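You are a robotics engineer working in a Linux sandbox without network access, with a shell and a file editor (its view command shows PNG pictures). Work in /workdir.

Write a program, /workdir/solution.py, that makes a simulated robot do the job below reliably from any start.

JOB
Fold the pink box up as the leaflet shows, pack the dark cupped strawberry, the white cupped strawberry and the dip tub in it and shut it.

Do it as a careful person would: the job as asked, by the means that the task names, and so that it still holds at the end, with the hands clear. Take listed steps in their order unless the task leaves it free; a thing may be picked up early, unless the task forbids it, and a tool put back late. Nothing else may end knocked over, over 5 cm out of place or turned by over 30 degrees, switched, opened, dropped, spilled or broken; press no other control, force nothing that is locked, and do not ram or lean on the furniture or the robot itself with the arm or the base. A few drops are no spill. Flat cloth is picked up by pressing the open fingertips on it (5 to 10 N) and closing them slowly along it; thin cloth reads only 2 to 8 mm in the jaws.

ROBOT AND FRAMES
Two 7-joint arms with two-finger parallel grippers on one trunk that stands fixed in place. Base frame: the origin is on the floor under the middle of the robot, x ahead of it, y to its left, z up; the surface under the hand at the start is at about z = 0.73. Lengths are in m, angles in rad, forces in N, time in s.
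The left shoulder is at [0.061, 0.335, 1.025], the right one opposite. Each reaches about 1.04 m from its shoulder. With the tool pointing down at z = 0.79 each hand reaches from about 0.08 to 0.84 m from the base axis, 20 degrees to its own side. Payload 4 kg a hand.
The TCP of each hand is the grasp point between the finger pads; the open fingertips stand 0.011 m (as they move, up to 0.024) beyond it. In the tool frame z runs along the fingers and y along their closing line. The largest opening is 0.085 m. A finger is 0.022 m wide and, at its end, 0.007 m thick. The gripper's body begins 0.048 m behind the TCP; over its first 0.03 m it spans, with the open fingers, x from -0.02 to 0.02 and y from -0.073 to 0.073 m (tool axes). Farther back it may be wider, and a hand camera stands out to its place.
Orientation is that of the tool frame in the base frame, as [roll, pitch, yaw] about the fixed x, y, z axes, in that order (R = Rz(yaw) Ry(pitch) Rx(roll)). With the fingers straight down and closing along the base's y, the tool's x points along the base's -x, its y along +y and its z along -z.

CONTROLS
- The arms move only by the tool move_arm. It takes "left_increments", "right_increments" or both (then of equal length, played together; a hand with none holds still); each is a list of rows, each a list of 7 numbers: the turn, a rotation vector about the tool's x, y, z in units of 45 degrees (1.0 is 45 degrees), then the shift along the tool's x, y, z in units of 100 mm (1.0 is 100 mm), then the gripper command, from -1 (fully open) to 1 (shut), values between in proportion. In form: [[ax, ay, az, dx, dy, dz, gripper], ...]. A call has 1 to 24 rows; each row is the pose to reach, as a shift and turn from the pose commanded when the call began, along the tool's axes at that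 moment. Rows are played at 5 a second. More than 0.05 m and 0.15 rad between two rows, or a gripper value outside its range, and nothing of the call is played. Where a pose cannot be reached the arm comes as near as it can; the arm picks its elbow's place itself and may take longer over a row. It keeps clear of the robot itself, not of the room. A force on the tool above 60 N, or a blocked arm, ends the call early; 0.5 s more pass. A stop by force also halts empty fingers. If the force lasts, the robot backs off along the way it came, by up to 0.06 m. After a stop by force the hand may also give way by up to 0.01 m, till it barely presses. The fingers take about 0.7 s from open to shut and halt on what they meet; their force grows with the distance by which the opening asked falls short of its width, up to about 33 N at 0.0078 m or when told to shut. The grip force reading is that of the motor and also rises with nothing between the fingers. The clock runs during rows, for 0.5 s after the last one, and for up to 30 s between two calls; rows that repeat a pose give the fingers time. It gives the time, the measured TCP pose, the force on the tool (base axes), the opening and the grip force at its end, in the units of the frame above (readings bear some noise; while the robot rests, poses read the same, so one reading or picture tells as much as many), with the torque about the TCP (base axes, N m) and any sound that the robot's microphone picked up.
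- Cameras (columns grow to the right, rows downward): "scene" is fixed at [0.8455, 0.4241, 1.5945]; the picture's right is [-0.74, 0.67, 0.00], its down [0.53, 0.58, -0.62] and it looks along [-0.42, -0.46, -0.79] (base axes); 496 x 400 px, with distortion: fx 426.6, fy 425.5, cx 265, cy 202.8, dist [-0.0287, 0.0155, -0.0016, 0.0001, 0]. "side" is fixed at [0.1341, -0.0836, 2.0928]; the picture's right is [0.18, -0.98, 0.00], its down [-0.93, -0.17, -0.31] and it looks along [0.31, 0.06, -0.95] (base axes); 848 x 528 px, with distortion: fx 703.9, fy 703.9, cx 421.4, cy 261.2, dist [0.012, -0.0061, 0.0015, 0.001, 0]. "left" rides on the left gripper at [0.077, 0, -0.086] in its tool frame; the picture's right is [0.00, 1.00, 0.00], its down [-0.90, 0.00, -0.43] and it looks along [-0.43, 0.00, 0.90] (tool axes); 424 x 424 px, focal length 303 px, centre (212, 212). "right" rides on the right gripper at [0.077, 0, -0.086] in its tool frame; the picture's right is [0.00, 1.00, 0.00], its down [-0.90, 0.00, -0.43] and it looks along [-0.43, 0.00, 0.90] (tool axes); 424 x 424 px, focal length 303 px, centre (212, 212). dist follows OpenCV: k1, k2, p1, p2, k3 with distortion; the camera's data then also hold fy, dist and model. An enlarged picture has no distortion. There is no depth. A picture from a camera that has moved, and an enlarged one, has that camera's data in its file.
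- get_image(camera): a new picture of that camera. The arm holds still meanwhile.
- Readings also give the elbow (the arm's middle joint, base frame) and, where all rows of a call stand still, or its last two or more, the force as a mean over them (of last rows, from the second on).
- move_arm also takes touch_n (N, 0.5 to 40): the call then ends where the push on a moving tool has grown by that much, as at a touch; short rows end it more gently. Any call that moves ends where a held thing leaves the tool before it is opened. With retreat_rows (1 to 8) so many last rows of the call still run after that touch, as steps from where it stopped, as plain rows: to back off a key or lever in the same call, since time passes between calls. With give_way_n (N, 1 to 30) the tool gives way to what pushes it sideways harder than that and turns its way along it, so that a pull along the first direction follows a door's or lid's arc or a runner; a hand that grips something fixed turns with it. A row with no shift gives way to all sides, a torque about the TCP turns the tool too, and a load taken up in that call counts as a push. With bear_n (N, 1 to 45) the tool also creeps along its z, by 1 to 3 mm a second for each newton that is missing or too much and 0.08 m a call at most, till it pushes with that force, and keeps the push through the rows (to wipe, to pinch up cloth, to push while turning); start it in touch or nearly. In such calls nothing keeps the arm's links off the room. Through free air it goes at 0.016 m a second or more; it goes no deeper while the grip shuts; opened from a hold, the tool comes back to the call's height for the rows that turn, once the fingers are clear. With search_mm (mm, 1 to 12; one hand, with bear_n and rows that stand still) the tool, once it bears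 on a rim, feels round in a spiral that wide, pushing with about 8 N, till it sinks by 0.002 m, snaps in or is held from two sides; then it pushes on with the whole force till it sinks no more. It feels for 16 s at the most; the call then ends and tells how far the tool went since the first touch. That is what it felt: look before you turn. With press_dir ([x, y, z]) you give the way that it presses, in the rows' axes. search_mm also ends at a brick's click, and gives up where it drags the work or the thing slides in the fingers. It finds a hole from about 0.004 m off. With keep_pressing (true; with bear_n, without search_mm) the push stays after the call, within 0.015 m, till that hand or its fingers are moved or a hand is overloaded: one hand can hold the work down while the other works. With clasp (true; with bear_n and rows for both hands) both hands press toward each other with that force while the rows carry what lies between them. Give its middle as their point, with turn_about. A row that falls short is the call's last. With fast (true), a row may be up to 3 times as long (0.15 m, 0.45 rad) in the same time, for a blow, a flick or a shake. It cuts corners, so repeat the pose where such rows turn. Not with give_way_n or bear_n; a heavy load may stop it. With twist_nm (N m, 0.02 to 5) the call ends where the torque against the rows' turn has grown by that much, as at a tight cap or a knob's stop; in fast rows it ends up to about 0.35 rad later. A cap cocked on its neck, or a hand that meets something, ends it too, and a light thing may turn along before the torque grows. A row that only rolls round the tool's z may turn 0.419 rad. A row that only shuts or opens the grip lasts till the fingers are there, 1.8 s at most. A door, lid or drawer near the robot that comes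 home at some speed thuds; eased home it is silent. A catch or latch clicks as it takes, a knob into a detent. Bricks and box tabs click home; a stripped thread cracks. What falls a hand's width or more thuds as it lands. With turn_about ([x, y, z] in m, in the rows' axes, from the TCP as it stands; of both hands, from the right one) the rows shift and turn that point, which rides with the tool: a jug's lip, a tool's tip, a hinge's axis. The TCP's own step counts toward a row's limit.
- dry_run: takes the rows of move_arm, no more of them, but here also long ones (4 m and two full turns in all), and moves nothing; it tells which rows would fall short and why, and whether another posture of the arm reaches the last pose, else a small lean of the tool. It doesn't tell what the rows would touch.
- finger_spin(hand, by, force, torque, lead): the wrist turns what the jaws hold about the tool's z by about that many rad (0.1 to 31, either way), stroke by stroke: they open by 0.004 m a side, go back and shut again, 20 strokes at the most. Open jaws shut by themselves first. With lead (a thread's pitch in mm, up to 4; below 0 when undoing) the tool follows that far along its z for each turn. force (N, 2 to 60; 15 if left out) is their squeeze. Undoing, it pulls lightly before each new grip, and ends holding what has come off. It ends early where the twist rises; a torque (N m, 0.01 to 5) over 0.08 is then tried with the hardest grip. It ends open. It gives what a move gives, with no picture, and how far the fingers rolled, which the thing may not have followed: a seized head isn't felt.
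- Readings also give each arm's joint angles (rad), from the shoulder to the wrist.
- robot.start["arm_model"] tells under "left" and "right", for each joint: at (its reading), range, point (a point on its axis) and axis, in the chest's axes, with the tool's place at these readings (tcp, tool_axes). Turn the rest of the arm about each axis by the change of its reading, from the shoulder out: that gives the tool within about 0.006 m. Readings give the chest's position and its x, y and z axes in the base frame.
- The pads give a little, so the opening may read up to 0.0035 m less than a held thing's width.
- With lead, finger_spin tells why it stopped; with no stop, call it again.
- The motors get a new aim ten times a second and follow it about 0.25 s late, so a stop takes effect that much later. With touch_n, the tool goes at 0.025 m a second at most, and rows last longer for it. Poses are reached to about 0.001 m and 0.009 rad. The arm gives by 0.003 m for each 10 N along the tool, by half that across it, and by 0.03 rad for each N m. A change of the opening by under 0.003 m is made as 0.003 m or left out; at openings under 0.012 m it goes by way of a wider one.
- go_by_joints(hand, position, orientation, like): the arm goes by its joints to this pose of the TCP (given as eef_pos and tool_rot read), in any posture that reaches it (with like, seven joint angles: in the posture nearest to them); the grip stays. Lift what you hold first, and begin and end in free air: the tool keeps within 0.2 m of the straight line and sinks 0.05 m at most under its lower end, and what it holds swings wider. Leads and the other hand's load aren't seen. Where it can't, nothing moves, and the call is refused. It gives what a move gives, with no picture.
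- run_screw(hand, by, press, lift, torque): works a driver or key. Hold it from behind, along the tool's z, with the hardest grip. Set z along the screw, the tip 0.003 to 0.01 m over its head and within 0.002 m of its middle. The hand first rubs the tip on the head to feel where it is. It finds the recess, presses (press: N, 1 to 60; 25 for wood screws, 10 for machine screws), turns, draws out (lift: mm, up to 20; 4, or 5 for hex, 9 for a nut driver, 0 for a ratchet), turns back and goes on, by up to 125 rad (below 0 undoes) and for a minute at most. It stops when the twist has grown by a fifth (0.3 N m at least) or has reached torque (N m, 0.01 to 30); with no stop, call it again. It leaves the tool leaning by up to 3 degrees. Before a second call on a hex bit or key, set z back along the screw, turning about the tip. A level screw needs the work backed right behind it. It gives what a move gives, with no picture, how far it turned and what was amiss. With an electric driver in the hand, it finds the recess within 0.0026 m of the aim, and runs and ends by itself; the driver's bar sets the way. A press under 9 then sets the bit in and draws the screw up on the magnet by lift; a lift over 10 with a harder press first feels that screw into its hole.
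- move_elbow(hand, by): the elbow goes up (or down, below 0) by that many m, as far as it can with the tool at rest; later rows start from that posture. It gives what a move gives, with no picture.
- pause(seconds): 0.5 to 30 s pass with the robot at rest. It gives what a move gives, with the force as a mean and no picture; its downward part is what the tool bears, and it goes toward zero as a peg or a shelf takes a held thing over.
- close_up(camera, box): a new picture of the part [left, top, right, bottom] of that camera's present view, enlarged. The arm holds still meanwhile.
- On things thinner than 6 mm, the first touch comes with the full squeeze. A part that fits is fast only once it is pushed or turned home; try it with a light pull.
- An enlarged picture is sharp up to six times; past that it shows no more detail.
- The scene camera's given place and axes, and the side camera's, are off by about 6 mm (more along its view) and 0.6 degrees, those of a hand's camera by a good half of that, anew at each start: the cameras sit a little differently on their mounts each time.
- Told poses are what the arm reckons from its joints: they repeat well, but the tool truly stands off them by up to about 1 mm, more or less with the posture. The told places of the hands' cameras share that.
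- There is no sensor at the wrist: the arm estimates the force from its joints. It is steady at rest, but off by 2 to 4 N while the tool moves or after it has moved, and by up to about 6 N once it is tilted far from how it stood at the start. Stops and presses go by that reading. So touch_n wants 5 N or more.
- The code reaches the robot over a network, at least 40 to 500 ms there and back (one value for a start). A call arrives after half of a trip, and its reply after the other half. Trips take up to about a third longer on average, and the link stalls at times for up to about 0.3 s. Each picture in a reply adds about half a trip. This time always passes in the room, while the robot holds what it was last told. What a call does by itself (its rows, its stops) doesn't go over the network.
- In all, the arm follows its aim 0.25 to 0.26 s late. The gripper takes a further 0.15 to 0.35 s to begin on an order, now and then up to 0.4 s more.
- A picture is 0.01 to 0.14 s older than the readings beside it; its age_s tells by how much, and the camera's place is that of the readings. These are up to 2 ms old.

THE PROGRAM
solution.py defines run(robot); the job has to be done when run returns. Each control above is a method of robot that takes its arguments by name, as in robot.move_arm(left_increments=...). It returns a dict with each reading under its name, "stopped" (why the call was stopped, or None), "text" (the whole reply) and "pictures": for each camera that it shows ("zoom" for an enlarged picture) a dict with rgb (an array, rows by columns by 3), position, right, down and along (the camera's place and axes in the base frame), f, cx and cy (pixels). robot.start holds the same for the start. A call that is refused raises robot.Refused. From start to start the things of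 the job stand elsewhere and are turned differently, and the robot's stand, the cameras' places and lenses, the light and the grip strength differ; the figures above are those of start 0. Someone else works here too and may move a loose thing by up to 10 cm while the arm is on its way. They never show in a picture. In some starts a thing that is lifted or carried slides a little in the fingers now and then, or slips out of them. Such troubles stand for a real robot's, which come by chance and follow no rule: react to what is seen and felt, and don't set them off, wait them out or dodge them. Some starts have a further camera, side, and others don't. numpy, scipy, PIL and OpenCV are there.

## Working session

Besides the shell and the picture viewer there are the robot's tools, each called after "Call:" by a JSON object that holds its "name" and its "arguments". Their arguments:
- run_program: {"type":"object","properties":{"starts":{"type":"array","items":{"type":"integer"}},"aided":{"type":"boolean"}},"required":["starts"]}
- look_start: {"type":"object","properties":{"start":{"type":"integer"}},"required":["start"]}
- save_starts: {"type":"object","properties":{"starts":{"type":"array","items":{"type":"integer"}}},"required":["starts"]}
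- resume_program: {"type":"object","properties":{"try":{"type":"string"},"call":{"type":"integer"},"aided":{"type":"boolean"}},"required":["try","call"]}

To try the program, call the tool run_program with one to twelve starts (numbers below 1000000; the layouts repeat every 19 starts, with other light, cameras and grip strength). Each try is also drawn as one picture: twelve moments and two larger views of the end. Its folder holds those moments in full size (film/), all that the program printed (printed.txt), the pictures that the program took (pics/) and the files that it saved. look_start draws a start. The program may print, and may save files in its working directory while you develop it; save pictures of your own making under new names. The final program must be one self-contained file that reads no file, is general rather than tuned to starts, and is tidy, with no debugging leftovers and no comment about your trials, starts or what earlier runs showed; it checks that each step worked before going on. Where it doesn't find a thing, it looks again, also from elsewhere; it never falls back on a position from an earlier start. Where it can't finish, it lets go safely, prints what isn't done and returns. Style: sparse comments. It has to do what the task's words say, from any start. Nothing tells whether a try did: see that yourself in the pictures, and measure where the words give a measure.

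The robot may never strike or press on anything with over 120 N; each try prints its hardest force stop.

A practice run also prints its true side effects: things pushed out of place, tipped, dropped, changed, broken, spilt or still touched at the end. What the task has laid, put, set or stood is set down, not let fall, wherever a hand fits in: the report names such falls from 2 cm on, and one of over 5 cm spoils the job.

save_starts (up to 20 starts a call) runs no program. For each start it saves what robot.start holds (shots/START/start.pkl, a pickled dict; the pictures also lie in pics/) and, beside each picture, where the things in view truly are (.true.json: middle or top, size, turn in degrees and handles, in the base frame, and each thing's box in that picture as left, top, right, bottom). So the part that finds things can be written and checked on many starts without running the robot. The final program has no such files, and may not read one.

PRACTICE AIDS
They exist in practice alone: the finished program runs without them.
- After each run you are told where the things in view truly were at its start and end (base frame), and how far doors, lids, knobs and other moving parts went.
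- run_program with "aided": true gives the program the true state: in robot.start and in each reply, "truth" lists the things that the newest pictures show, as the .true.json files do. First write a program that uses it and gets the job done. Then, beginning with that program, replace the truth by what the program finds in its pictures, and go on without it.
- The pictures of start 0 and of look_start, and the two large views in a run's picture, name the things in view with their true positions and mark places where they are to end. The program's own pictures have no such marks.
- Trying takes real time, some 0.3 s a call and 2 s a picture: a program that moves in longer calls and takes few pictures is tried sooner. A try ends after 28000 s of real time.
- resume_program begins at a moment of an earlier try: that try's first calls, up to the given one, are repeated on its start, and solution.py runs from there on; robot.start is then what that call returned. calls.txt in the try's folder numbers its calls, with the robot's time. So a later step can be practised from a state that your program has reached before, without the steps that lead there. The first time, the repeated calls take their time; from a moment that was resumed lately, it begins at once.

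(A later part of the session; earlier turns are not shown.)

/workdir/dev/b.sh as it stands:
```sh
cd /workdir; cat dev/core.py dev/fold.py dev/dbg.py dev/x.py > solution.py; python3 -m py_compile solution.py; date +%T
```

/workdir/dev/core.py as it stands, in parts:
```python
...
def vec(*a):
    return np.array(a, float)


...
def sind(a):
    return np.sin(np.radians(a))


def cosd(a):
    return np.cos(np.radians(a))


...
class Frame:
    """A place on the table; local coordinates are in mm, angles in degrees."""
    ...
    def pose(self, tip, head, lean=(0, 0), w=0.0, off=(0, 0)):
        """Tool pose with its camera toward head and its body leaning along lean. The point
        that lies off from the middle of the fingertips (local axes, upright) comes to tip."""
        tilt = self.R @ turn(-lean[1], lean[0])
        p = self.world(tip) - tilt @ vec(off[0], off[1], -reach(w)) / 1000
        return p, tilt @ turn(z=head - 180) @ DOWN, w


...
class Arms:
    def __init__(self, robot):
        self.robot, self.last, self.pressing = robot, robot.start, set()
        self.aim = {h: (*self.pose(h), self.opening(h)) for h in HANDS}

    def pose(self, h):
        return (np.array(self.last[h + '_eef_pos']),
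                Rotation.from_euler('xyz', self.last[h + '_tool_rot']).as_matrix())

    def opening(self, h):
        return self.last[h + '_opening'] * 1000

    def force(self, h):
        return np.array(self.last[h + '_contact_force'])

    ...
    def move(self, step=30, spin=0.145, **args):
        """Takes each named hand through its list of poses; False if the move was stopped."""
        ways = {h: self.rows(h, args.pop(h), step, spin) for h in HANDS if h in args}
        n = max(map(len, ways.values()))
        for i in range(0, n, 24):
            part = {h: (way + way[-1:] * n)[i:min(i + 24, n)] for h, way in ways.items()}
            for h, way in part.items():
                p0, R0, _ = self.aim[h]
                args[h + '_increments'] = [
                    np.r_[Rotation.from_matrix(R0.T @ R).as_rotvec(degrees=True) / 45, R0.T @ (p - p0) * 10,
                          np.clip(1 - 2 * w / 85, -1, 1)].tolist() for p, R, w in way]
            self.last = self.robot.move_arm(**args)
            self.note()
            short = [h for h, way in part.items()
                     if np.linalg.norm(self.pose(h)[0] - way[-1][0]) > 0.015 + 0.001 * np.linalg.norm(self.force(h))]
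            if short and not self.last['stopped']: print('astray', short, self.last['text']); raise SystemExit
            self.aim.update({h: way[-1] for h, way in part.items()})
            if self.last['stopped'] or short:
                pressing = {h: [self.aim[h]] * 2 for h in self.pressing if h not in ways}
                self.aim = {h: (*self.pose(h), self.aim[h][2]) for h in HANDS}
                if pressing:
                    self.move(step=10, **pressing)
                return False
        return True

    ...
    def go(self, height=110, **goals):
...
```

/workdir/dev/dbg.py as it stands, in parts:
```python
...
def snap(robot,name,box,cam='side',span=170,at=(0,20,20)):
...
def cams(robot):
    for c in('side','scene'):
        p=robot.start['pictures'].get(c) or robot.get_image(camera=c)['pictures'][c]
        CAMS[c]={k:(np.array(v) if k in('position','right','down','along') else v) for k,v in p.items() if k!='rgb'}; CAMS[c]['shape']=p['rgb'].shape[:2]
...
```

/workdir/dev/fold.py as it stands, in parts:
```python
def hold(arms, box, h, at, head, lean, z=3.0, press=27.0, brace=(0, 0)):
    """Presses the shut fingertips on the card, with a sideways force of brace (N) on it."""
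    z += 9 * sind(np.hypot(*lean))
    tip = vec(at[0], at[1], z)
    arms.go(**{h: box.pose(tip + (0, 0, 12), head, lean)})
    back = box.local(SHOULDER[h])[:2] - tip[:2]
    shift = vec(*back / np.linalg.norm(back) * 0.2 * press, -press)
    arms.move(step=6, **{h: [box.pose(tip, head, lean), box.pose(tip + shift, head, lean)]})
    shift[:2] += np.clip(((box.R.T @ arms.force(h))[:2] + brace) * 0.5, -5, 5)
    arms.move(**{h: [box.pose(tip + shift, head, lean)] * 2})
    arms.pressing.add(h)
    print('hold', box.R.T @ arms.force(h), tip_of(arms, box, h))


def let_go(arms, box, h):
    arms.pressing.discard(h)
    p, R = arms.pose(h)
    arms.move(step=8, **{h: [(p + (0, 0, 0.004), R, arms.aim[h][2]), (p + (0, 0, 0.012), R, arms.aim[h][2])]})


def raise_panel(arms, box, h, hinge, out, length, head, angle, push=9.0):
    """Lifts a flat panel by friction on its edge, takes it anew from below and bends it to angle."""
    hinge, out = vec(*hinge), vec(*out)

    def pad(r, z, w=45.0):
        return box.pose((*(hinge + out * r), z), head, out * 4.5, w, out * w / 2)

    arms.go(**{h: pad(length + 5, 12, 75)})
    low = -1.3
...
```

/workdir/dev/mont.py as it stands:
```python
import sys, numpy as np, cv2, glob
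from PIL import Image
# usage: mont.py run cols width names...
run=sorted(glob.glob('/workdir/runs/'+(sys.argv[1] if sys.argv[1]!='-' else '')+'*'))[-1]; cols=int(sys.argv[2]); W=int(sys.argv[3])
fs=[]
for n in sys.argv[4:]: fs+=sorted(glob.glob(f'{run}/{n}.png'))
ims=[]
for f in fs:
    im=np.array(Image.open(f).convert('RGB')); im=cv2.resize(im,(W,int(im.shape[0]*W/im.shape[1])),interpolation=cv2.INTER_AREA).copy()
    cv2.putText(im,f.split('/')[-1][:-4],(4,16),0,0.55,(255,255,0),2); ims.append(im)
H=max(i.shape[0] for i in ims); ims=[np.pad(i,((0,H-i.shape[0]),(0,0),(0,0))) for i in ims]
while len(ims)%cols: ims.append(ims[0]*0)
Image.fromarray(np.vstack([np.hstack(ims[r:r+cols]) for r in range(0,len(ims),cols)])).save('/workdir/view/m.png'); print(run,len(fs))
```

Call:
{"name": "resume_program", "arguments": {"try": "041_start0", "call": 204, "aided": true}}

```text
start 0: the program ran to its end; ended at 419 s after 31 calls; force stops 0; side effects: berry box front is still touched; berry box roll is still touched; picture: runs/042_start0/film.png
truly, at the start (base frame, m): pink box middle [0.491, 0.044, 0.731], turned 12.0 degrees; dark cupped strawberry middle [0.613, -0.218, 0.752], turned 55.0 degrees; pink box inside top [0.491, 0.045, 0.733], turned 12.0 degrees; white cupped strawberry middle [0.573, -0.275, 0.752], turned 55.0 degrees; dip tub middle [0.533, -0.333, 0.749], turned -35.0 degrees; pink box back wall middle [0.47, 0.143, 0.731], turned to -0.0 degrees (shut 90.0, open 0.0); pink box left back ear middle [0.357, 0.118, 0.731], turned to 0.0 degrees (shut 90.0, open 0.0); pink box left side middle [0.377, 0.02, 0.731], turned to -0.0 degrees (shut 90.0, open 0.0); pink box lid middle [0.45, 0.237, 0.731], turned to 0.0 degrees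 (shut 90.0, open 0.0); pink box right back ear middle [0.584, 0.166, 0.731], turned to 0.0 degrees (shut 90.0, open 0.0); pink box left lid wing middle [0.346, 0.218, 0.731], turned to 0.0 degrees (shut 90.0, open 0.0); pink box right side middle [0.605, 0.068, 0.731], turned to 0.0 degrees (shut 90.0, open 0.0); pink box front wall middle [0.512, -0.055, 0.731], turned to -0.0 degrees (shut 90.0, open 0.0); order tray middle [0.573, -0.276, 0.735], turned -35.0 degrees; pink box left front ear middle [0.399, -0.08, 0.731], turned to -0.0 degrees (shut 90.0, open 0.0); pink box right lid wing middle [0.553, 0.262, 0.731], turned to 0.0 degrees (shut 90.0, open 0.0)
truly, at the end (base frame, m): pink box middle [0.486, 0.043, 0.731], turned 11.0 degrees; dark cupped strawberry middle [0.613, -0.218, 0.752], turned 55.0 degrees; pink box inside top [0.486, 0.045, 0.733], turned 11.0 degrees; white cupped strawberry middle [0.573, -0.275, 0.752], turned 55.0 degrees; dip tub middle [0.533, -0.333, 0.749], turned -35.0 degrees; pink box wall top middle [0.5, -0.029, 0.781], turned to 89.9 degrees (shut 90.0, open 0.0); pink box front wall middle [0.5, -0.032, 0.756], turned to 89.4 degrees (shut 90.0, open 0.0); pink box inner wall middle [0.499, -0.025, 0.756], turned to 89.3 degrees (shut 90.0, open 0.0); pink box lid flap middle [0.477, 0.094, 0.899], turned to 99.2 degrees (shut 90.0, open 0.0); pink box lid middle [0.47, 0.13, 0.839], turned to 54.7 degrees (shut 90.0, open 0.0); pink box right side middle [0.576, 0.06, 0.756], turned to 91.3 degrees (shut 90.0, open 0.0); pink box left side middle [0.396, 0.027, 0.756], turned to 89.6 degrees (shut 90.0, open 0.0); pink box right lid wing middle [0.558, 0.128, 0.837], turned to 93.6 degrees (shut 90.0, open 0.0);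 pink box left lid wing middle [0.39, 0.096, 0.837], turned to 95.0 degrees (shut 90.0, open 0.0); pink box right back ear middle [0.535, 0.127, 0.755], turned to 90.0 degrees (shut 90.0, open 0.0); pink box left back ear middle [0.41, 0.104, 0.756], turned to 88.3 degrees (shut 90.0, open 0.0)
truly, parts that move: pink box back wall turns from 90 (shut) to 0 (open) degrees: -0 at the start, -0.1 to 90.5 on the way, 88.4 at the end; pink box left back ear turns from 90 (shut) to 0 (open) degrees: 0 at the start, 0 to 90 on the way, 88.3 at the end; pink box left side turns from 90 (shut) to 0 (open) degrees: -0 at the start, -0 to 89.7 on the way, 89.6 at the end; pink box lid turns from 90 (shut) to 0 (open) degrees: 0 at the start, -1.1 to 92.4 on the way, 54.7 at the end; pink box right back ear turns from 90 (shut) to 0 (open) degrees: 0 at the start, 0 to 90 on the way, 90 at the end; pink box left lid wing turns from 90 (shut) to 0 (open) degrees: 0 at the start, 0 to 95.1 on the way, 95 at the end; pink box right side turns from 90 (shut) to 0 (open) degrees: 0 at the start, 0 to 91.4 on the way, 91.3 at the end; pink box front wall turns from 90 (shut) to 0 (open) degrees: -0 at the start, -0 to 89.4 on the way, 89.4 at the end
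c bw=46 fw=89 iw=89 lbe=89 llw=95 ls=90 l=16 lf=99 rbe=90 rs=91 wt=90 box [0.8 0. ] -0.1 [0]
trim right [-3.9  1.2 -3.6]
hold [ 0.3  0.3 13.4] [ -1.4 -83.2  46.8]
h2 bw=45 fw=89 iw=89 lbe=89 llw=95 ls=90 l=16 lf=99 rbe=90 rlw=94 rs=91 wt=90 box [-2.8  0.4] -0.1 [0]
s0 bw=88 fw=89 iw=89 llw=95 ls=90 l=25 lf=99 rbe=90 rlw=94 rs=91 wt=90 box [-2.8  0.3] -0.1 [0]
[0.2 0.4 0. ] [ -0.3  45.4 150.2]
s1 bw=90 fw=89 iw=89 llw=95 ls=90 l=44 lf=99 rbe=90 rlw=94 rs=91 wt=90 box [-2.8  0.3] -0.1 [0]
[-1.5  1.4  1. ] [ -0.2   8.7 126.2]
s65 bw=90 fw=89 iw=89 llw=95 ls=90 l=64 lf=99 rbe=90 rlw=94 rs=91 wt=90 box [-2.8  0.3] -0.1 [0]
[-1.2  0.9  2.1] [ -1.  -13.7  95. ]
s75 bw=90 fw=89 iw=89 llw=95 ls=90 l=74 lf=99 rbe=90 rlw=94 rs=91 wt=90 box [-2.8  0.3] -0.1 [0]
[0.2 0.8 0.7] [ -1.3 -20.3  79.2]
s85 bw=90 fw=89 iw=89 llw=95 ls=90 l=84 lf=99 rbe=90 rlw=94 rs=91 wt=90 box [-2.8  0.3] -0.1 [0]
[ 0.8 -0.1  1.3] [ -1.  -23.5  64. ]
s90 bw=90 fw=89 iw=89 llw=95 ls=90 l=89 lf=99 rbe=90 rlw=94 rs=91 wt=90 box [-2.8  0.3] -0.1 [0]
[1.1 0.2 1.1] [ -1.3 -24.7  56. ]
s91 bw=90 fw=89 iw=89 llw=95 ls=90 l=92 lf=99 rbe=90 rlw=94 rs=91 wt=90 box [-2.8  0.3] -0.1 [0]
[ 0.9 -0.6  3.3] [ -1.4 -24.7  50.7]
s92 bw=88 fw=89 iw=89 llw=95 ls=90 l=84 lf=99 rbe=90 rlw=94 rs=91 wt=90 box [-2.7  0.7] -0.3 [0]
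[-0.2 -0.9 -1.8] [ -1.3 -24.4  67.8]
s93 bw=51 fw=89 iw=89 lbe=88 llw=95 ls=90 l=55 lf=99 rbe=90 rlw=94 rs=91 wt=90 box [-2.7  0.6] -0.4 [0]
[-0.1 -0.4 -1.6] [ -1.3 -25.3 156. ]
s94 bw=51 fw=89 iw=89 lbe=88 llw=95 ls=90 l=55 lf=99 rbe=90 rlw=94 rs=91 wt=90 box [-2.7  0.6] -0.4 [0]
[ 0.1 -0.2 -1.6] [ -1.3 -25.3 155.6]
```

```bash
cd /workdir
cat > dev/x.py <<'E'

def run(robot):
    cams(robot)
    arms=Arms(robot); box=snap(robot,'c',Frame(0.488,0.043,10.9),'scene')
    p,R=arms.pose('right'); arms.aim['right']=(p+(-0.001,-0.005,-0.022),R,0)
    let_go(arms,box,'right')
    T=Frame(0.573,-0.275,55)
    arms.go(120,right=T.pose((0,-25,110),270,w=70))
    r=robot.get_image(camera='right'); Image.fromarray(r['pictures']['right']['rgb']).save('a.png')
    for t in r['truth']:
        if not t['name'].startswith('pink'): print(t)
    r=robot.close_up(camera='right',box=[60,100,360,300]); Image.fromarray(r['pictures']['zoom']['rgb']).save('b.png')
    arms.go(120,right=T.pose((0,110,60),270,(0,50),w=70))
    r=robot.get_image(camera='right'); Image.fromarray(r['pictures']['right']['rgb']).save('d.png')
    snap(robot,'e',T,'scene',70,(0,0,20))
E
sed -i "s/arms.go(120,right=T.pose((0,110,60),270,(0,50),w=70))/arms.go(120,right=T.pose((0,-70,60),450,(0,-45),w=70))/" dev/x.py
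sh dev/b.sh
```

```text
01:38:53
```

Call:
{"name": "resume_program", "arguments": {"try": "041_start0", "call": 204, "aided": true}}

```text
start 0: the program ran to its end; ended at 383 s after 9 calls; force stops 0; side effects: none; picture: runs/043_start0/film.png
truly, at the start (base frame, m): pink box middle [0.491, 0.044, 0.731], turned 12.0 degrees; dark cupped strawberry middle [0.613, -0.218, 0.752], turned 55.0 degrees; pink box inside top [0.491, 0.045, 0.733], turned 12.0 degrees; white cupped strawberry middle [0.573, -0.275, 0.752], turned 55.0 degrees; dip tub middle [0.533, -0.333, 0.749], turned -35.0 degrees; pink box back wall middle [0.47, 0.143, 0.731], turned to -0.0 degrees (shut 90.0, open 0.0); pink box left back ear middle [0.357, 0.118, 0.731], turned to 0.0 degrees (shut 90.0, open 0.0); pink box left side middle [0.377, 0.02, 0.731], turned to -0.0 degrees (shut 90.0, open 0.0); pink box lid middle [0.45, 0.237, 0.731], turned to 0.0 degrees (shut 90.0, open 0.0); pink box right back ear middle [0.584, 0.166, 0.731], turned to 0.0 degrees (shut 90.0, open 0.0); pink box left lid wing middle [0.346, 0.218, 0.731], turned to 0.0 degrees (shut 90.0, open 0.0); pink box right side middle [0.605, 0.068, 0.731], turned to 0.0 degrees (shut 90.0, open 0.0); pink box front wall middle [0.512, -0.055, 0.731], turned to -0.0 degrees (shut 90.0, open 0.0); order tray middle [0.573, -0.276, 0.735], turned -35.0 degrees; pink box left front ear middle [0.399, -0.08, 0.731], turned to -0.0 degrees (shut 90.0, open 0.0); pink box right lid wing middle [0.553, 0.262, 0.731], turned to 0.0 degrees (shut 90.0, open 0.0)
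truly, at the end (base frame, m): pink box middle [0.486, 0.043, 0.731], turned 10.0 degrees; dark cupped strawberry middle [0.613, -0.218, 0.752], turned 55.0 degrees; pink box inside top [0.486, 0.045, 0.733], turned 10.0 degrees; white cupped strawberry middle [0.573, -0.275, 0.752], turned 55.0 degrees; dip tub middle [0.533, -0.333, 0.749], turned -35.0 degrees; pink box lid flap middle [0.457, 0.202, 0.898], turned to 99.3 degrees (shut 90.0, open 0.0); order tray middle [0.573, -0.276, 0.735], turned -35.0 degrees; pink box lid middle [0.46, 0.187, 0.829], turned to 16.2 degrees (shut 90.0, open 0.0); pink box right lid wing middle [0.547, 0.188, 0.841], turned to 93.6 degrees (shut 90.0, open 0.0); pink box left lid wing middle [0.378, 0.156, 0.84], turned to 95.1 degrees (shut 90.0, open 0.0); pink box back wall middle [0.469, 0.135, 0.749], turned to 44.9 degrees (shut 90.0, open 0.0); pink box right back ear middle [0.535, 0.126, 0.755], turned to 90.0 degrees (shut 90.0, open 0.0); pink box left back ear middle [0.41, 0.104, 0.756], turned to 88.9 degrees (shut 90.0, open 0.0); pink box wall top middle [0.5, -0.029, 0.781], turned to 89.9 degrees (shut 90.0, open 0.0); pink box front wall middle [0.5, -0.033, 0.756], turned to 89.4 degrees (shut 90.0, open 0.0); pink box inner wall middle [0.499, -0.026, 0.756], turned to 89.3 degrees (shut 90.0, open 0.0)
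truly, parts that move: pink box back wall turns from 90 (shut) to 0 (open) degrees: -0 at the start, -0 to 45.7 on the way, 44.9 at the end; pink box left back ear turns from 90 (shut) to 0 (open) degrees: 0 at the start, 0 to 88.9 on the way, 88.9 at the end; pink box left side turns from 90 (shut) to 0 (open) degrees: -0 at the start, -0 to 89.6 on the way, 89.6 at the end; pink box lid turns from 90 (shut) to 0 (open) degrees: 0 at the start, 0 to 16.5 on the way, 16.2 at the end; pink box right back ear turns from 90 (shut) to 0 (open) degrees: 0 at the start, 0 to 90 on the way, 90 at the end; pink box left lid wing turns from 90 (shut) to 0 (open) degrees: 0 at the start, 0 to 95.1 on the way, 95.1 at the end; pink box right side turns from 90 (shut) to 0 (open) degrees: 0 at the start, 0 to 91.4 on the way, 91.4 at the end; pink box front wall turns from 90 (shut) to 0 (open) degrees: -0 at the start, -0 to 89.4 on the way, 89.4 at the end
c bw=46 fw=89 iw=89 lbe=89 llw=95 ls=90 l=16 lf=99 rbe=90 rs=91 wt=90 box [0.8 0. ] -0.1 [0]
trim right [-2.4  2.  -2.6]
{'name': 'dark cupped strawberry', 'centre': [0.613, -0.218, 0.752], 'size': [0.042, 0.052, 0.037], 'yaw': 55.0, 'tilt': 0, 'foot_top_z': [0.734, 0.771]}
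{'name': 'white cupped strawberry', 'centre': [0.573, -0.275, 0.752], 'size': [0.042, 0.052, 0.037], 'yaw': 55.0, 'tilt': 0, 'foot_top_z': [0.734, 0.771]}
{'name': 'dip tub', 'centre': [0.533, -0.333, 0.749], 'size': [0.048, 0.048, 0.031], 'yaw': -35.0, 'tilt': 0, 'foot_top_z': [0.734, 0.765]}
{'name': 'order tray', 'centre': [0.573, -0.276, 0.735], 'size': [0.09, 0.22, 0.011], 'yaw': -35.0, 'tilt': 0, 'foot_top_z': [0.73, 0.741]}
astray ['right'] time: 383.4
left_eef_pos: [0.4416, 0.2937, 0.9523]
left_tool_rot: [-3.138, 0.178, 1.759]
left_contact_force: [-0.2, -0.7, -1.2]
left_wrist_torque: [0.25, 0.04, 0.21]
left_opening: 0.0
left_gripper_force: 26.2
left_joint angles: [-0.419, 0.305, -0.469, 1.878, -0.045, 0.955, -1.761]
left_elbow: [0.171, 0.3861, 1.4269]
right_eef_pos: [0.6276, -0.3141, 0.8502]
right_tool_rot: [-2.702, -0.455, 1.735]
right_contact_force: [-1.5, 1.0, -0.3]
right_wrist_torque: [-0.11, -0.1, 0.08]
right_opening: 0.0707
right_gripper_force: 0.1
right_joint angles: [-0.166, 1.354, -0.386, 0.297, 0.038, 2.042, 1.82]
right_elbow: [0.4639, -0.4028, 1.118]
right hand out of reach, approached as far as the arm can: row 19 (row 19: joint 6 at its end (1 is at the shoulder); short by 0.004 m and 0.14 rad)
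right joints allow a turn about the tool's z of: [4.887, -1.222]
chest position: [-0.0, -0.0, 1.0247]
chest axes: [[1.0, 0.0, 0.0], [0.0, 1.0, 0.0], [0.0, 0.0, 1.0]]
```

```bash
cd /workdir && python3 dev/mont.py - 2 560 a b
```

```text
/workdir/runs/043_start0 2
```

View /workdir/view/m.png

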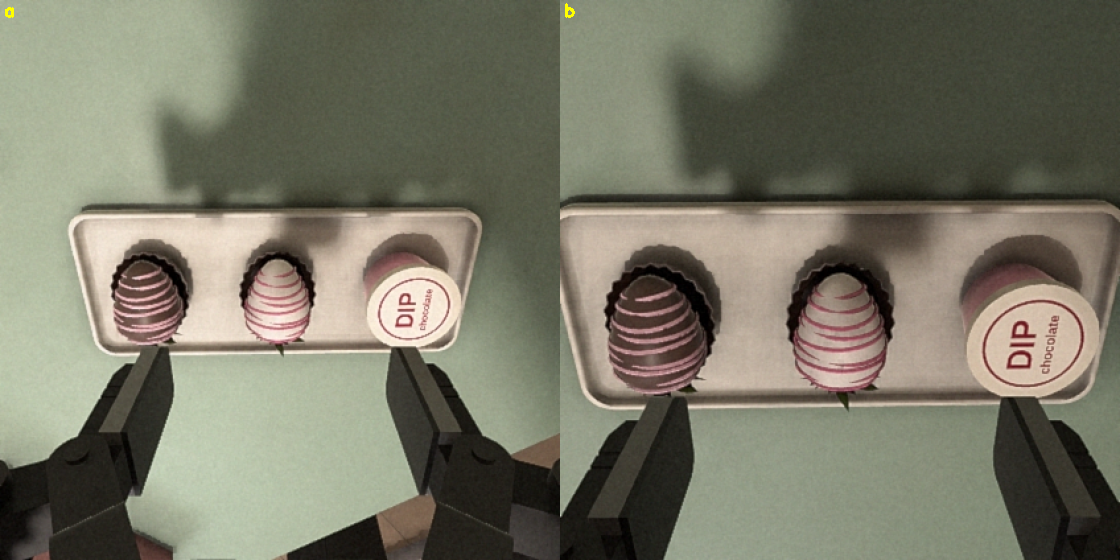

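```bash
cd /workdir
python3 - <<'E'
s=open('dev/core.py').read()
a=s.index("            short = [h for h")
b=s.index("            self.aim.update")
s=s[:a]+"            short = 'out of reach' in self.last['text']\n"+s[b:]
s=s.replace("self.robot, self.last, self.pressing = robot, robot.start, set()","self.robot, self.last, self.pressing = robot, robot.start, {}")
open('dev/core.py','w').write(s)
s=open('dev/fold.py').read()
s=s.replace("    arms.pressing.add(h)\n","    arms.pressing[h] = box.pose(tip, head, lean)\n")
a=s.index('def let_go'); b=s.index('def raise_panel')
s=s[:a]+'''def let_go(arms, box, h):
    p, R, w = arms.pressing.pop(h)
    arms.move(step=8, **{h: [(p, R, w), (p, R, w), (p + (0, 0, 0.012), R, w)]})


'''+s[b:]
open('dev/fold.py','w').write(s)
E
cat > dev/x.py <<'E'

def items(robot):
    r=robot.get_image(camera='side')
    for t in r['truth']:
        if 'berry' in t['name'] or 'tub' in t['name']: print('  ',t['name'][:5],t['centre'],t['size'],t['yaw'],t['tilt'])
def run(robot):
    cams(robot)
    arms=Arms(robot); box=snap(robot,'c',Frame(0.488,0.043,10.9),'scene'); h='right'
    print([k for k in arms.last])
    p,R=arms.pose('right'); arms.aim['right']=(p+(-0.0015,-0.0055,-0.0225),R,0); arms.pressing['right']=(p+(0,0,0.002),R,0)
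    let_go(arms,box,'right'); box=snap(robot,'c',box,'scene')
    for (x,y),u,z,ws in (((0.613,-0.218),54,10,(46,43,40,37)),((0.573,-0.275),-54,10,(44,41,38,30,0)),((0.533,-0.333),0,14,(50,47,44,41))):
        T=Frame(x,y,55)
        arms.go(120,right=T.pose((0,0,60),270,w=58))
        arms.move(step=10,right=[T.pose((0,0,z),270,w=58)]*2)
        for w in ws:
            arms.move(right=[(T.pose((0,0,z),270,w=44)[0],arms.aim[h][1],w)]); print(w,round(arms.opening(h),1),arms.last['right_gripper_force'],arms.force(h))
        snap(robot,'g%d'%u,T,'scene',70,(0,0,20))
        def at(F,p,head): return (*F.pose(p,head,w=44)[:2],w)
        arms.move(step=10,right=[at(T,(0,0,z+30),270)])
        arms.go(125,right=at(box,(u,2,z+12),360)); print(round(arms.opening(h),1),arms.last['right_gripper_force'],arms.force(h))
        arms.move(step=4,right=[at(box,(u,2,z-1),360)]*2); print(arms.force(h))
        snap(robot,'p%d'%u,box,'scene',120,(0,0,20))
        w=56; arms.move(right=[at(box,(u,2,z-1),360)])
        arms.move(step=15,right=[at(box,(u,2,90),360)])
    arms.go(right=box.pose((0,-200,150),270))
    snap(robot,'z',box,'side',120,(0,0,20)); items(robot)
E
sh dev/b.sh
```

```text
01:40:38
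```

Call:
{"name": "resume_program", "arguments": {"try": "041_start0", "call": 204, "aided": true}}

```text
start 0: the program ran to its end; ended at 439 s after 49 calls; force stops 0; side effects: none; picture: runs/044_start0/film.png
truly, at the start (base frame, m): pink box middle [0.491, 0.044, 0.731], turned 12.0 degrees; dark cupped strawberry middle [0.613, -0.218, 0.752], turned 55.0 degrees; pink box inside top [0.491, 0.045, 0.733], turned 12.0 degrees; white cupped strawberry middle [0.573, -0.275, 0.752], turned 55.0 degrees; dip tub middle [0.533, -0.333, 0.749], turned -35.0 degrees; pink box back wall middle [0.47, 0.143, 0.731], turned to -0.0 degrees (shut 90.0, open 0.0); pink box left back ear middle [0.357, 0.118, 0.731], turned to 0.0 degrees (shut 90.0, open 0.0); pink box left side middle [0.377, 0.02, 0.731], turned to -0.0 degrees (shut 90.0, open 0.0); pink box lid middle [0.45, 0.237, 0.731], turned to 0.0 degrees (shut 90.0, open 0.0); pink box right back ear middle [0.584, 0.166, 0.731], turned to 0.0 degrees (shut 90.0, open 0.0); pink box left lid wing middle [0.346, 0.218, 0.731], turned to 0.0 degrees (shut 90.0, open 0.0); pink box right side middle [0.605, 0.068, 0.731], turned to 0.0 degrees (shut 90.0, open 0.0); pink box front wall middle [0.512, -0.055, 0.731], turned to -0.0 degrees (shut 90.0, open 0.0); order tray middle [0.573, -0.276, 0.735], turned -35.0 degrees; pink box left front ear middle [0.399, -0.08, 0.731], turned to -0.0 degrees (shut 90.0, open 0.0); pink box right lid wing middle [0.553, 0.262, 0.731], turned to 0.0 degrees (shut 90.0, open 0.0)
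truly, at the end (base frame, m): pink box middle [0.486, 0.044, 0.731], turned 10.0 degrees; dark cupped strawberry middle [0.54, 0.056, 0.751], turned 100.0 degrees; pink box inside top [0.486, 0.045, 0.733], turned 10.0 degrees; white cupped strawberry middle [0.433, 0.037, 0.751], turned 100.0 degrees; dip tub middle [0.486, 0.047, 0.748], turned 10.0 degrees; pink box lid flap middle [0.457, 0.202, 0.898], turned to 99.3 degrees (shut 90.0, open 0.0); pink box lid middle [0.46, 0.187, 0.829], turned to 16.2 degrees (shut 90.0, open 0.0); pink box wall top middle [0.5, -0.029, 0.781], turned to 89.9 degrees (shut 90.0, open 0.0); pink box right lid wing middle [0.547, 0.188, 0.841], turned to 93.6 degrees (shut 90.0, open 0.0); pink box left lid wing middle [0.379, 0.157, 0.841], turned to 95.1 degrees (shut 90.0, open 0.0); pink box front wall middle [0.5, -0.032, 0.756], turned to 89.4 degrees (shut 90.0, open 0.0); pink box inner wall middle [0.499, -0.025, 0.756], turned to 89.3 degrees (shut 90.0, open 0.0); pink box left front ear middle [0.438, -0.04, 0.756], turned to 89.6 degrees (shut 90.0, open 0.0); order tray middle [0.573, -0.276, 0.735], turned -35.0 degrees; pink box back wall middle [0.469, 0.136, 0.749], turned to 44.9 degrees (shut 90.0, open 0.0); pink box left side middle [0.396, 0.027, 0.756], turned to 89.6 degrees (shut 90.0, open 0.0)
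truly, parts that move: pink box back wall turns from 90 (shut) to 0 (open) degrees: -0 at the start, -0 to 45.7 on the way, 44.9 at the end; pink box left back ear turns from 90 (shut) to 0 (open) degrees: 0 at the start, 0 to 88.9 on the way, 88.9 at the end; pink box left side turns from 90 (shut) to 0 (open) degrees: -0 at the start, -0 to 89.6 on the way, 89.6 at the end; pink box lid turns from 90 (shut) to 0 (open) degrees: 0 at the start, 0 to 16.5 on the way, 16.2 at the end; pink box right back ear turns from 90 (shut) to 0 (open) degrees: 0 at the start, 0 to 90 on the way, 90 at the end; pink box left lid wing turns from 90 (shut) to 0 (open) degrees: 0 at the start, 0 to 95.1 on the way, 95.1 at the end; pink box right side turns from 90 (shut) to 0 (open) degrees: 0 at the start, 0 to 91.4 on the way, 91.4 at the end; pink box front wall turns from 90 (shut) to 0 (open) degrees: -0 at the start, -0 to 89.4 on the way, 89.4 at the end
c bw=46 fw=89 iw=89 lbe=89 llw=95 ls=90 l=16 lf=99 rbe=90 rs=91 wt=90 box [0.8 0. ] -0.1 [0]
['stopped', 'text', 'time', 'left_eef_pos', 'left_tool_rot', 'left_contact_force', 'left_wrist_torque', 'left_opening', 'left_gripper_force', 'left_joint angles', 'left_elbow', 'right_eef_pos', 'right_tool_rot', 'right_contact_force', 'right_wrist_torque', 'right_opening', 'right_gripper_force', 'right_joint angles', 'right_elbow', 'chest position', 'chest axes', '2.04 times; it has an f, cx and cy of its own', 'truth', 'pictures', 'arm_model']
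c bw=45 fw=89 iw=89 lbe=89 ls=90 l=16 lf=99 rbe=90 rlw=94 rs=91 wt=90 box [-2.5  0.9] -0.5 [0]
trim right [-3.2  1.9 -3.9]
46 46.4 0.0 [-0.1  1.7 -2.5]
43 43.2 0.0 [-0.2  1.5 -2.5]
40 40.6 28.4 [-0.2  1.7 -2.3]
   >> 386.7 stopped in row 1 (right hand): the held thing left the tool; the commanded pose is now the measured one
37 41.6 12.8 [-0.2  1.8 -2.3]
g54 bw=45 fw=89 iw=89 lbe=89 llw=95 l=16 lf=99 rbe=90 rlw=94 wt=90 box [141.7 253.8] -44.9 [0]
41.6 12.5 [0.5 0.6 0.6]
[-0.9  1.3  1. ]
p54 bw=45 fw=89 iw=89 lbe=89 ls=90 l=16 lf=99 rbe=90 rlw=94 rs=91 wt=90 box [0. 0.] 0.0 [0]
44 44.2 0.1 [ 0.1  1.  -0.7]
41 41.6 1.5 [-0.6  0.5 -0.7]
38 41.6 9.3 [-0.6  0.5 -0.2]
30 40.3 28.1 [-0.6  0.4  0.1]
0 40.3 27.9 [-0.6  0.3  0. ]
g-54 bw=45 fw=89 iw=89 lbe=89 llw=95 l=16 lf=99 rbe=90 rlw=94 wt=90 box [211.3 253.8] -44.9 [0]
40.3 27.8 [-0.7  0.8  0.5]
[-1.   0.9 -0.7]
p-54 bw=45 fw=89 iw=89 lbe=89 llw=95 ls=90 l=16 lf=99 rbe=90 rs=91 wt=90 box [0. 0.] 0.0 [0]
50 49.9 0.1 [0.4 0.6 0.5]
47 48.0 2.9 [0.4 0.5 0.7]
44 48.0 19.0 [0.5 0.4 0.2]
41 48.0 19.7 [0.4 0.6 0.6]
g0 bw=45 fw=89 iw=89 lbe=89 llw=95 l=16 lf=99 rbe=90 rlw=94 wt=90 box [281.8 254.3] -44.9 [0]
48.0 19.1 [-0.4 -0.3  0. ]
[ 0.2  1.5 -0.3]
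p0 bw=45 fw=89 iw=89 lbe=89 ls=90 l=16 lf=99 rbe=90 rlw=94 rs=91 wt=90 box [0. 0.] 0.0 [0]
z bw=45 fw=89 iw=89 lfe=90 llw=95 ls=90 l=16 lf=99 rlw=94 wt=90 box [ 0.1 -0. ] -0.0 [0]
   dark  [0.54, 0.056, 0.751] [0.042, 0.052, 0.037] 100.0 0
   white [0.433, 0.037, 0.751] [0.042, 0.052, 0.037] 100.0 0
   dip t [0.486, 0.047, 0.748] [0.048, 0.048, 0.031] 10.0 0
```

```bash
cd /workdir
tail -1 runs/044_start0/calls.txt; python3 dev/mont.py - 2 500 g54 p54 p0 z
cat > dev/x.py <<'E'

def run(robot):
    cams(robot)
    arms=Arms(robot); box=snap(robot,'c',Frame(0.486,0.044,10.4),'scene'); h='left'
    def show(n):
        snap(arms.robot, n, box, 'scene', 150, (0, 20, 60))
    def at(wall, lid, deep=0.0):
        slope, lean = wall + lid, 20
        end = vec(76.5 + 49.3 * cosd(wall) + 143.2 * cosd(slope), 1.5 + 49.3 * sind(wall) + 143.2 * sind(slope))
        m = min(lean, 90 - slope)
        tip = end + (1.5 - deep) * vec(sind(slope), -cosd(slope)) - 32 * vec(sind(m), cosd(m))
        tip += 22 * max(0, sind(slope + lean - 180)) * vec(sind(slope), -cosd(slope))
        return box.pose((0, *tip), 90, (0, lean), off=(0, -11))
    arms.go(220, **{h: at(30, 8)})
    arms.move(step=16, **{h: [at(a, a / 4) for a in range(35, 71, 5)]}); show('s70')
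    arms.move(step=16, **{h: [at(a, a / 4) for a in range(75, 81, 5)]}); show('s80')
    arms.move(step=16, **{h: [at(a, a / 4) for a in range(85, 91, 5)]}); show('s90')
    for a in (30,40,50,60,70,80,90):
        arms.move(step=8, **{h: [at(90, a-5),at(90,a)]}); show('t%d'%a)
E
sh dev/b.sh
```

```text
253 438.8 s get_image
/workdir/runs/044_start0 4
01:42:31
```

View /workdir/view/m.png

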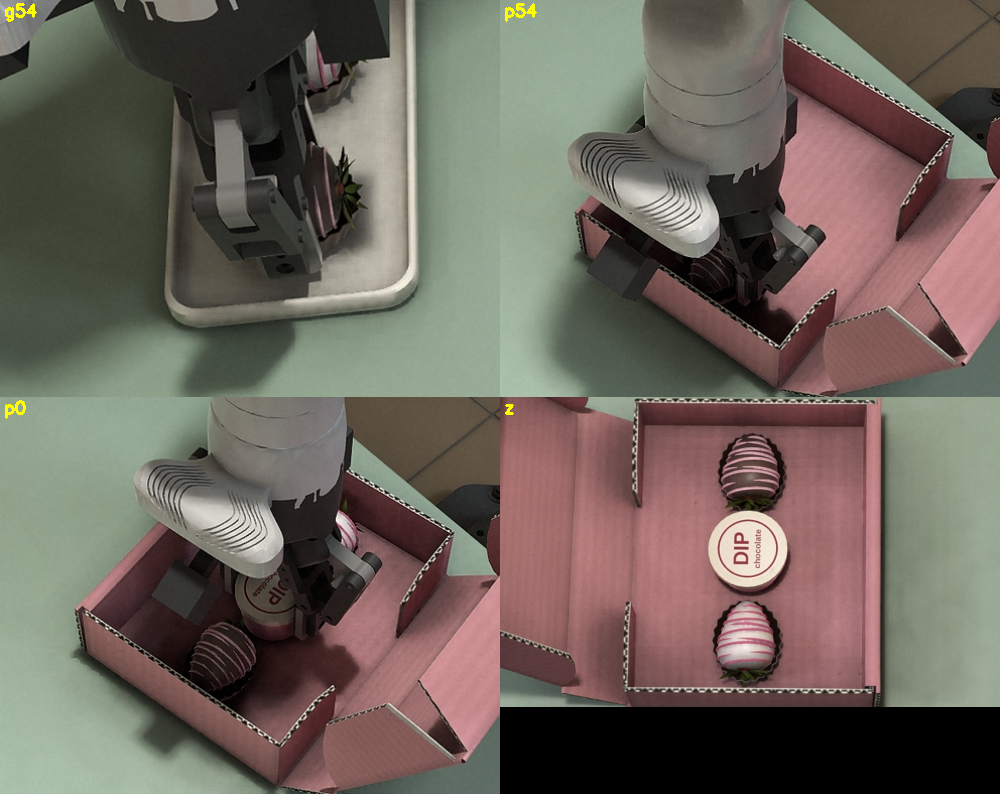

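Call:
{"name": "resume_program", "arguments": {"try": "044_start0", "call": 253, "aided": true}}

```text
start 0: the program ran to its end; ended at 459 s after 23 calls; force stops 0; side effects: berry box lid is still touched; picture: runs/045_start0/film.png
truly, at the start (base frame, m): pink box middle [0.491, 0.044, 0.731], turned 12.0 degrees; dark cupped strawberry middle [0.613, -0.218, 0.752], turned 55.0 degrees; pink box inside top [0.491, 0.045, 0.733], turned 12.0 degrees; white cupped strawberry middle [0.573, -0.275, 0.752], turned 55.0 degrees; dip tub middle [0.533, -0.333, 0.749], turned -35.0 degrees; pink box back wall middle [0.47, 0.143, 0.731], turned to -0.0 degrees (shut 90.0, open 0.0); pink box left back ear middle [0.357, 0.118, 0.731], turned to 0.0 degrees (shut 90.0, open 0.0); pink box left side middle [0.377, 0.02, 0.731], turned to -0.0 degrees (shut 90.0, open 0.0); pink box lid middle [0.45, 0.237, 0.731], turned to 0.0 degrees (shut 90.0, open 0.0); pink box right back ear middle [0.584, 0.166, 0.731], turned to 0.0 degrees (shut 90.0, open 0.0); pink box left lid wing middle [0.346, 0.218, 0.731], turned to 0.0 degrees (shut 90.0, open 0.0); pink box right side middle [0.605, 0.068, 0.731], turned to 0.0 degrees (shut 90.0, open 0.0); pink box front wall middle [0.512, -0.055, 0.731], turned to -0.0 degrees (shut 90.0, open 0.0); order tray middle [0.573, -0.276, 0.735], turned -35.0 degrees; pink box left front ear middle [0.399, -0.08, 0.731], turned to -0.0 degrees (shut 90.0, open 0.0); pink box right lid wing middle [0.553, 0.262, 0.731], turned to 0.0 degrees (shut 90.0, open 0.0)
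truly, at the end (base frame, m): pink box middle [0.487, 0.039, 0.731], turned 10.0 degrees; dark cupped strawberry middle [0.541, 0.051, 0.751], turned 100.0 degrees; pink box inside top [0.487, 0.041, 0.733], turned 10.0 degrees; white cupped strawberry middle [0.434, 0.033, 0.751], turned 100.0 degrees; dip tub middle [0.487, 0.042, 0.748], turned 10.0 degrees; pink box lid middle [0.487, 0.043, 0.781], turned to 88.8 degrees (shut 90.0, open 0.0); pink box wall top middle [0.501, -0.033, 0.781], turned to 89.9 degrees (shut 90.0, open 0.0); pink box lid flap middle [0.499, -0.024, 0.762], turned to 99.3 degrees (shut 90.0, open 0.0); pink box inner wall middle [0.5, -0.03, 0.756], turned to 89.3 degrees (shut 90.0, open 0.0); pink box front wall middle [0.501, -0.037, 0.756], turned to 89.4 degrees (shut 90.0, open 0.0); pink box left lid wing middle [0.403, 0.025, 0.763], turned to 95.1 degrees (shut 90.0, open 0.0); pink box right lid wing middle [0.572, 0.055, 0.763], turned to 93.6 degrees (shut 90.0, open 0.0); pink box back wall middle [0.474, 0.114, 0.756], turned to 90.5 degrees (shut 90.0, open 0.0); pink box right side middle [0.577, 0.055, 0.756], turned to 91.4 degrees (shut 90.0, open 0.0); pink box left side middle [0.397, 0.023, 0.756], turned to 89.6 degrees (shut 90.0, open 0.0); pink box left back ear middle [0.411, 0.1, 0.756], turned to 90.0 degrees (shut 90.0, open 0.0)
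truly, parts that move: pink box back wall turns from 90 (shut) to 0 (open) degrees: -0 at the start, -0 to 90.5 on the way, 90.5 at the end; pink box left back ear turns from 90 (shut) to 0 (open) degrees: 0 at the start, 0 to 90 on the way, 90 at the end; pink box left side turns from 90 (shut) to 0 (open) degrees: -0 at the start, -0 to 89.6 on the way, 89.6 at the end; pink box lid turns from 90 (shut) to 0 (open) degrees: 0 at the start, 0 to 88.9 on the way, 88.8 at the end; pink box right back ear turns from 90 (shut) to 0 (open) degrees: 0 at the start, 0 to 90 on the way, 90 at the end; pink box left lid wing turns from 90 (shut) to 0 (open) degrees: 0 at the start, 0 to 95.1 on the way, 95.1 at the end; pink box right side turns from 90 (shut) to 0 (open) degrees: 0 at the start, 0 to 91.4 on the way, 91.4 at the end; pink box front wall turns from 90 (shut) to 0 (open) degrees: -0 at the start, -0 to 89.4 on the way, 89.4 at the end
c bw=45 fw=89 iw=89 llw=95 ls=90 l=16 lf=99 rlw=94 rs=91 wt=90 box [ 0.1 -0.4] -0.1 [0]
s70 bw=68 fw=89 iw=89 lbe=89 llw=95 l=20 lf=99 rbe=90 rlw=94 rs=91 wt=90 box [0.1 0.1] -0.1 [0]
s80 bw=79 fw=89 iw=89 lbe=89 llw=95 l=22 lf=99 rbe=90 rlw=94 rs=91 wt=90 box [0.1 0.1] -0.1 [0]
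s90 bw=88 iw=89 lbe=90 llw=95 ls=90 l=25 lf=99 rbe=90 rlw=94 rs=91 wt=90 box [-0.   0.1] -0.0 [0]
t30 bw=90 iw=89 lbe=90 llw=95 ls=90 l=29 lf=99 rbe=90 rlw=94 rs=91 wt=90 box [ 0.7 -0.8] 0.4 [0]
t40 bw=90 iw=89 lbe=90 llw=95 ls=90 l=38 lf=99 rbe=90 rlw=94 rs=91 wt=90 box [ 0.4 -2. ] 0.1 [0]
t50 bw=90 fw=89 iw=89 lbe=90 llw=95 ls=90 l=47 lf=99 rbe=90 rlw=94 wt=90 box [ 0.3 -4.4] -0.1 [0]
t60 bw=90 fw=89 iw=89 lbe=90 llw=95 ls=90 l=58 lf=99 rlw=94 rs=91 wt=90 box [ 0.2 -4.7] -0.2 [0]
t70 bw=90 fw=89 iw=89 lbe=90 llw=95 ls=90 l=68 lf=99 rlw=94 rs=91 wt=90 box [ 0.2 -4.7] -0.2 [0]
t80 bw=90 fw=89 iw=89 lbe=90 llw=95 ls=90 l=78 lf=99 rlw=94 rs=91 wt=90 box [ 0.2 -4.7] -0.2 [0]
t90 bw=90 fw=89 iw=89 lbe=90 llw=95 ls=90 l=89 lf=99 rlw=94 rs=91 wt=90 box [ 0.2 -4.7] -0.2 [0]
```

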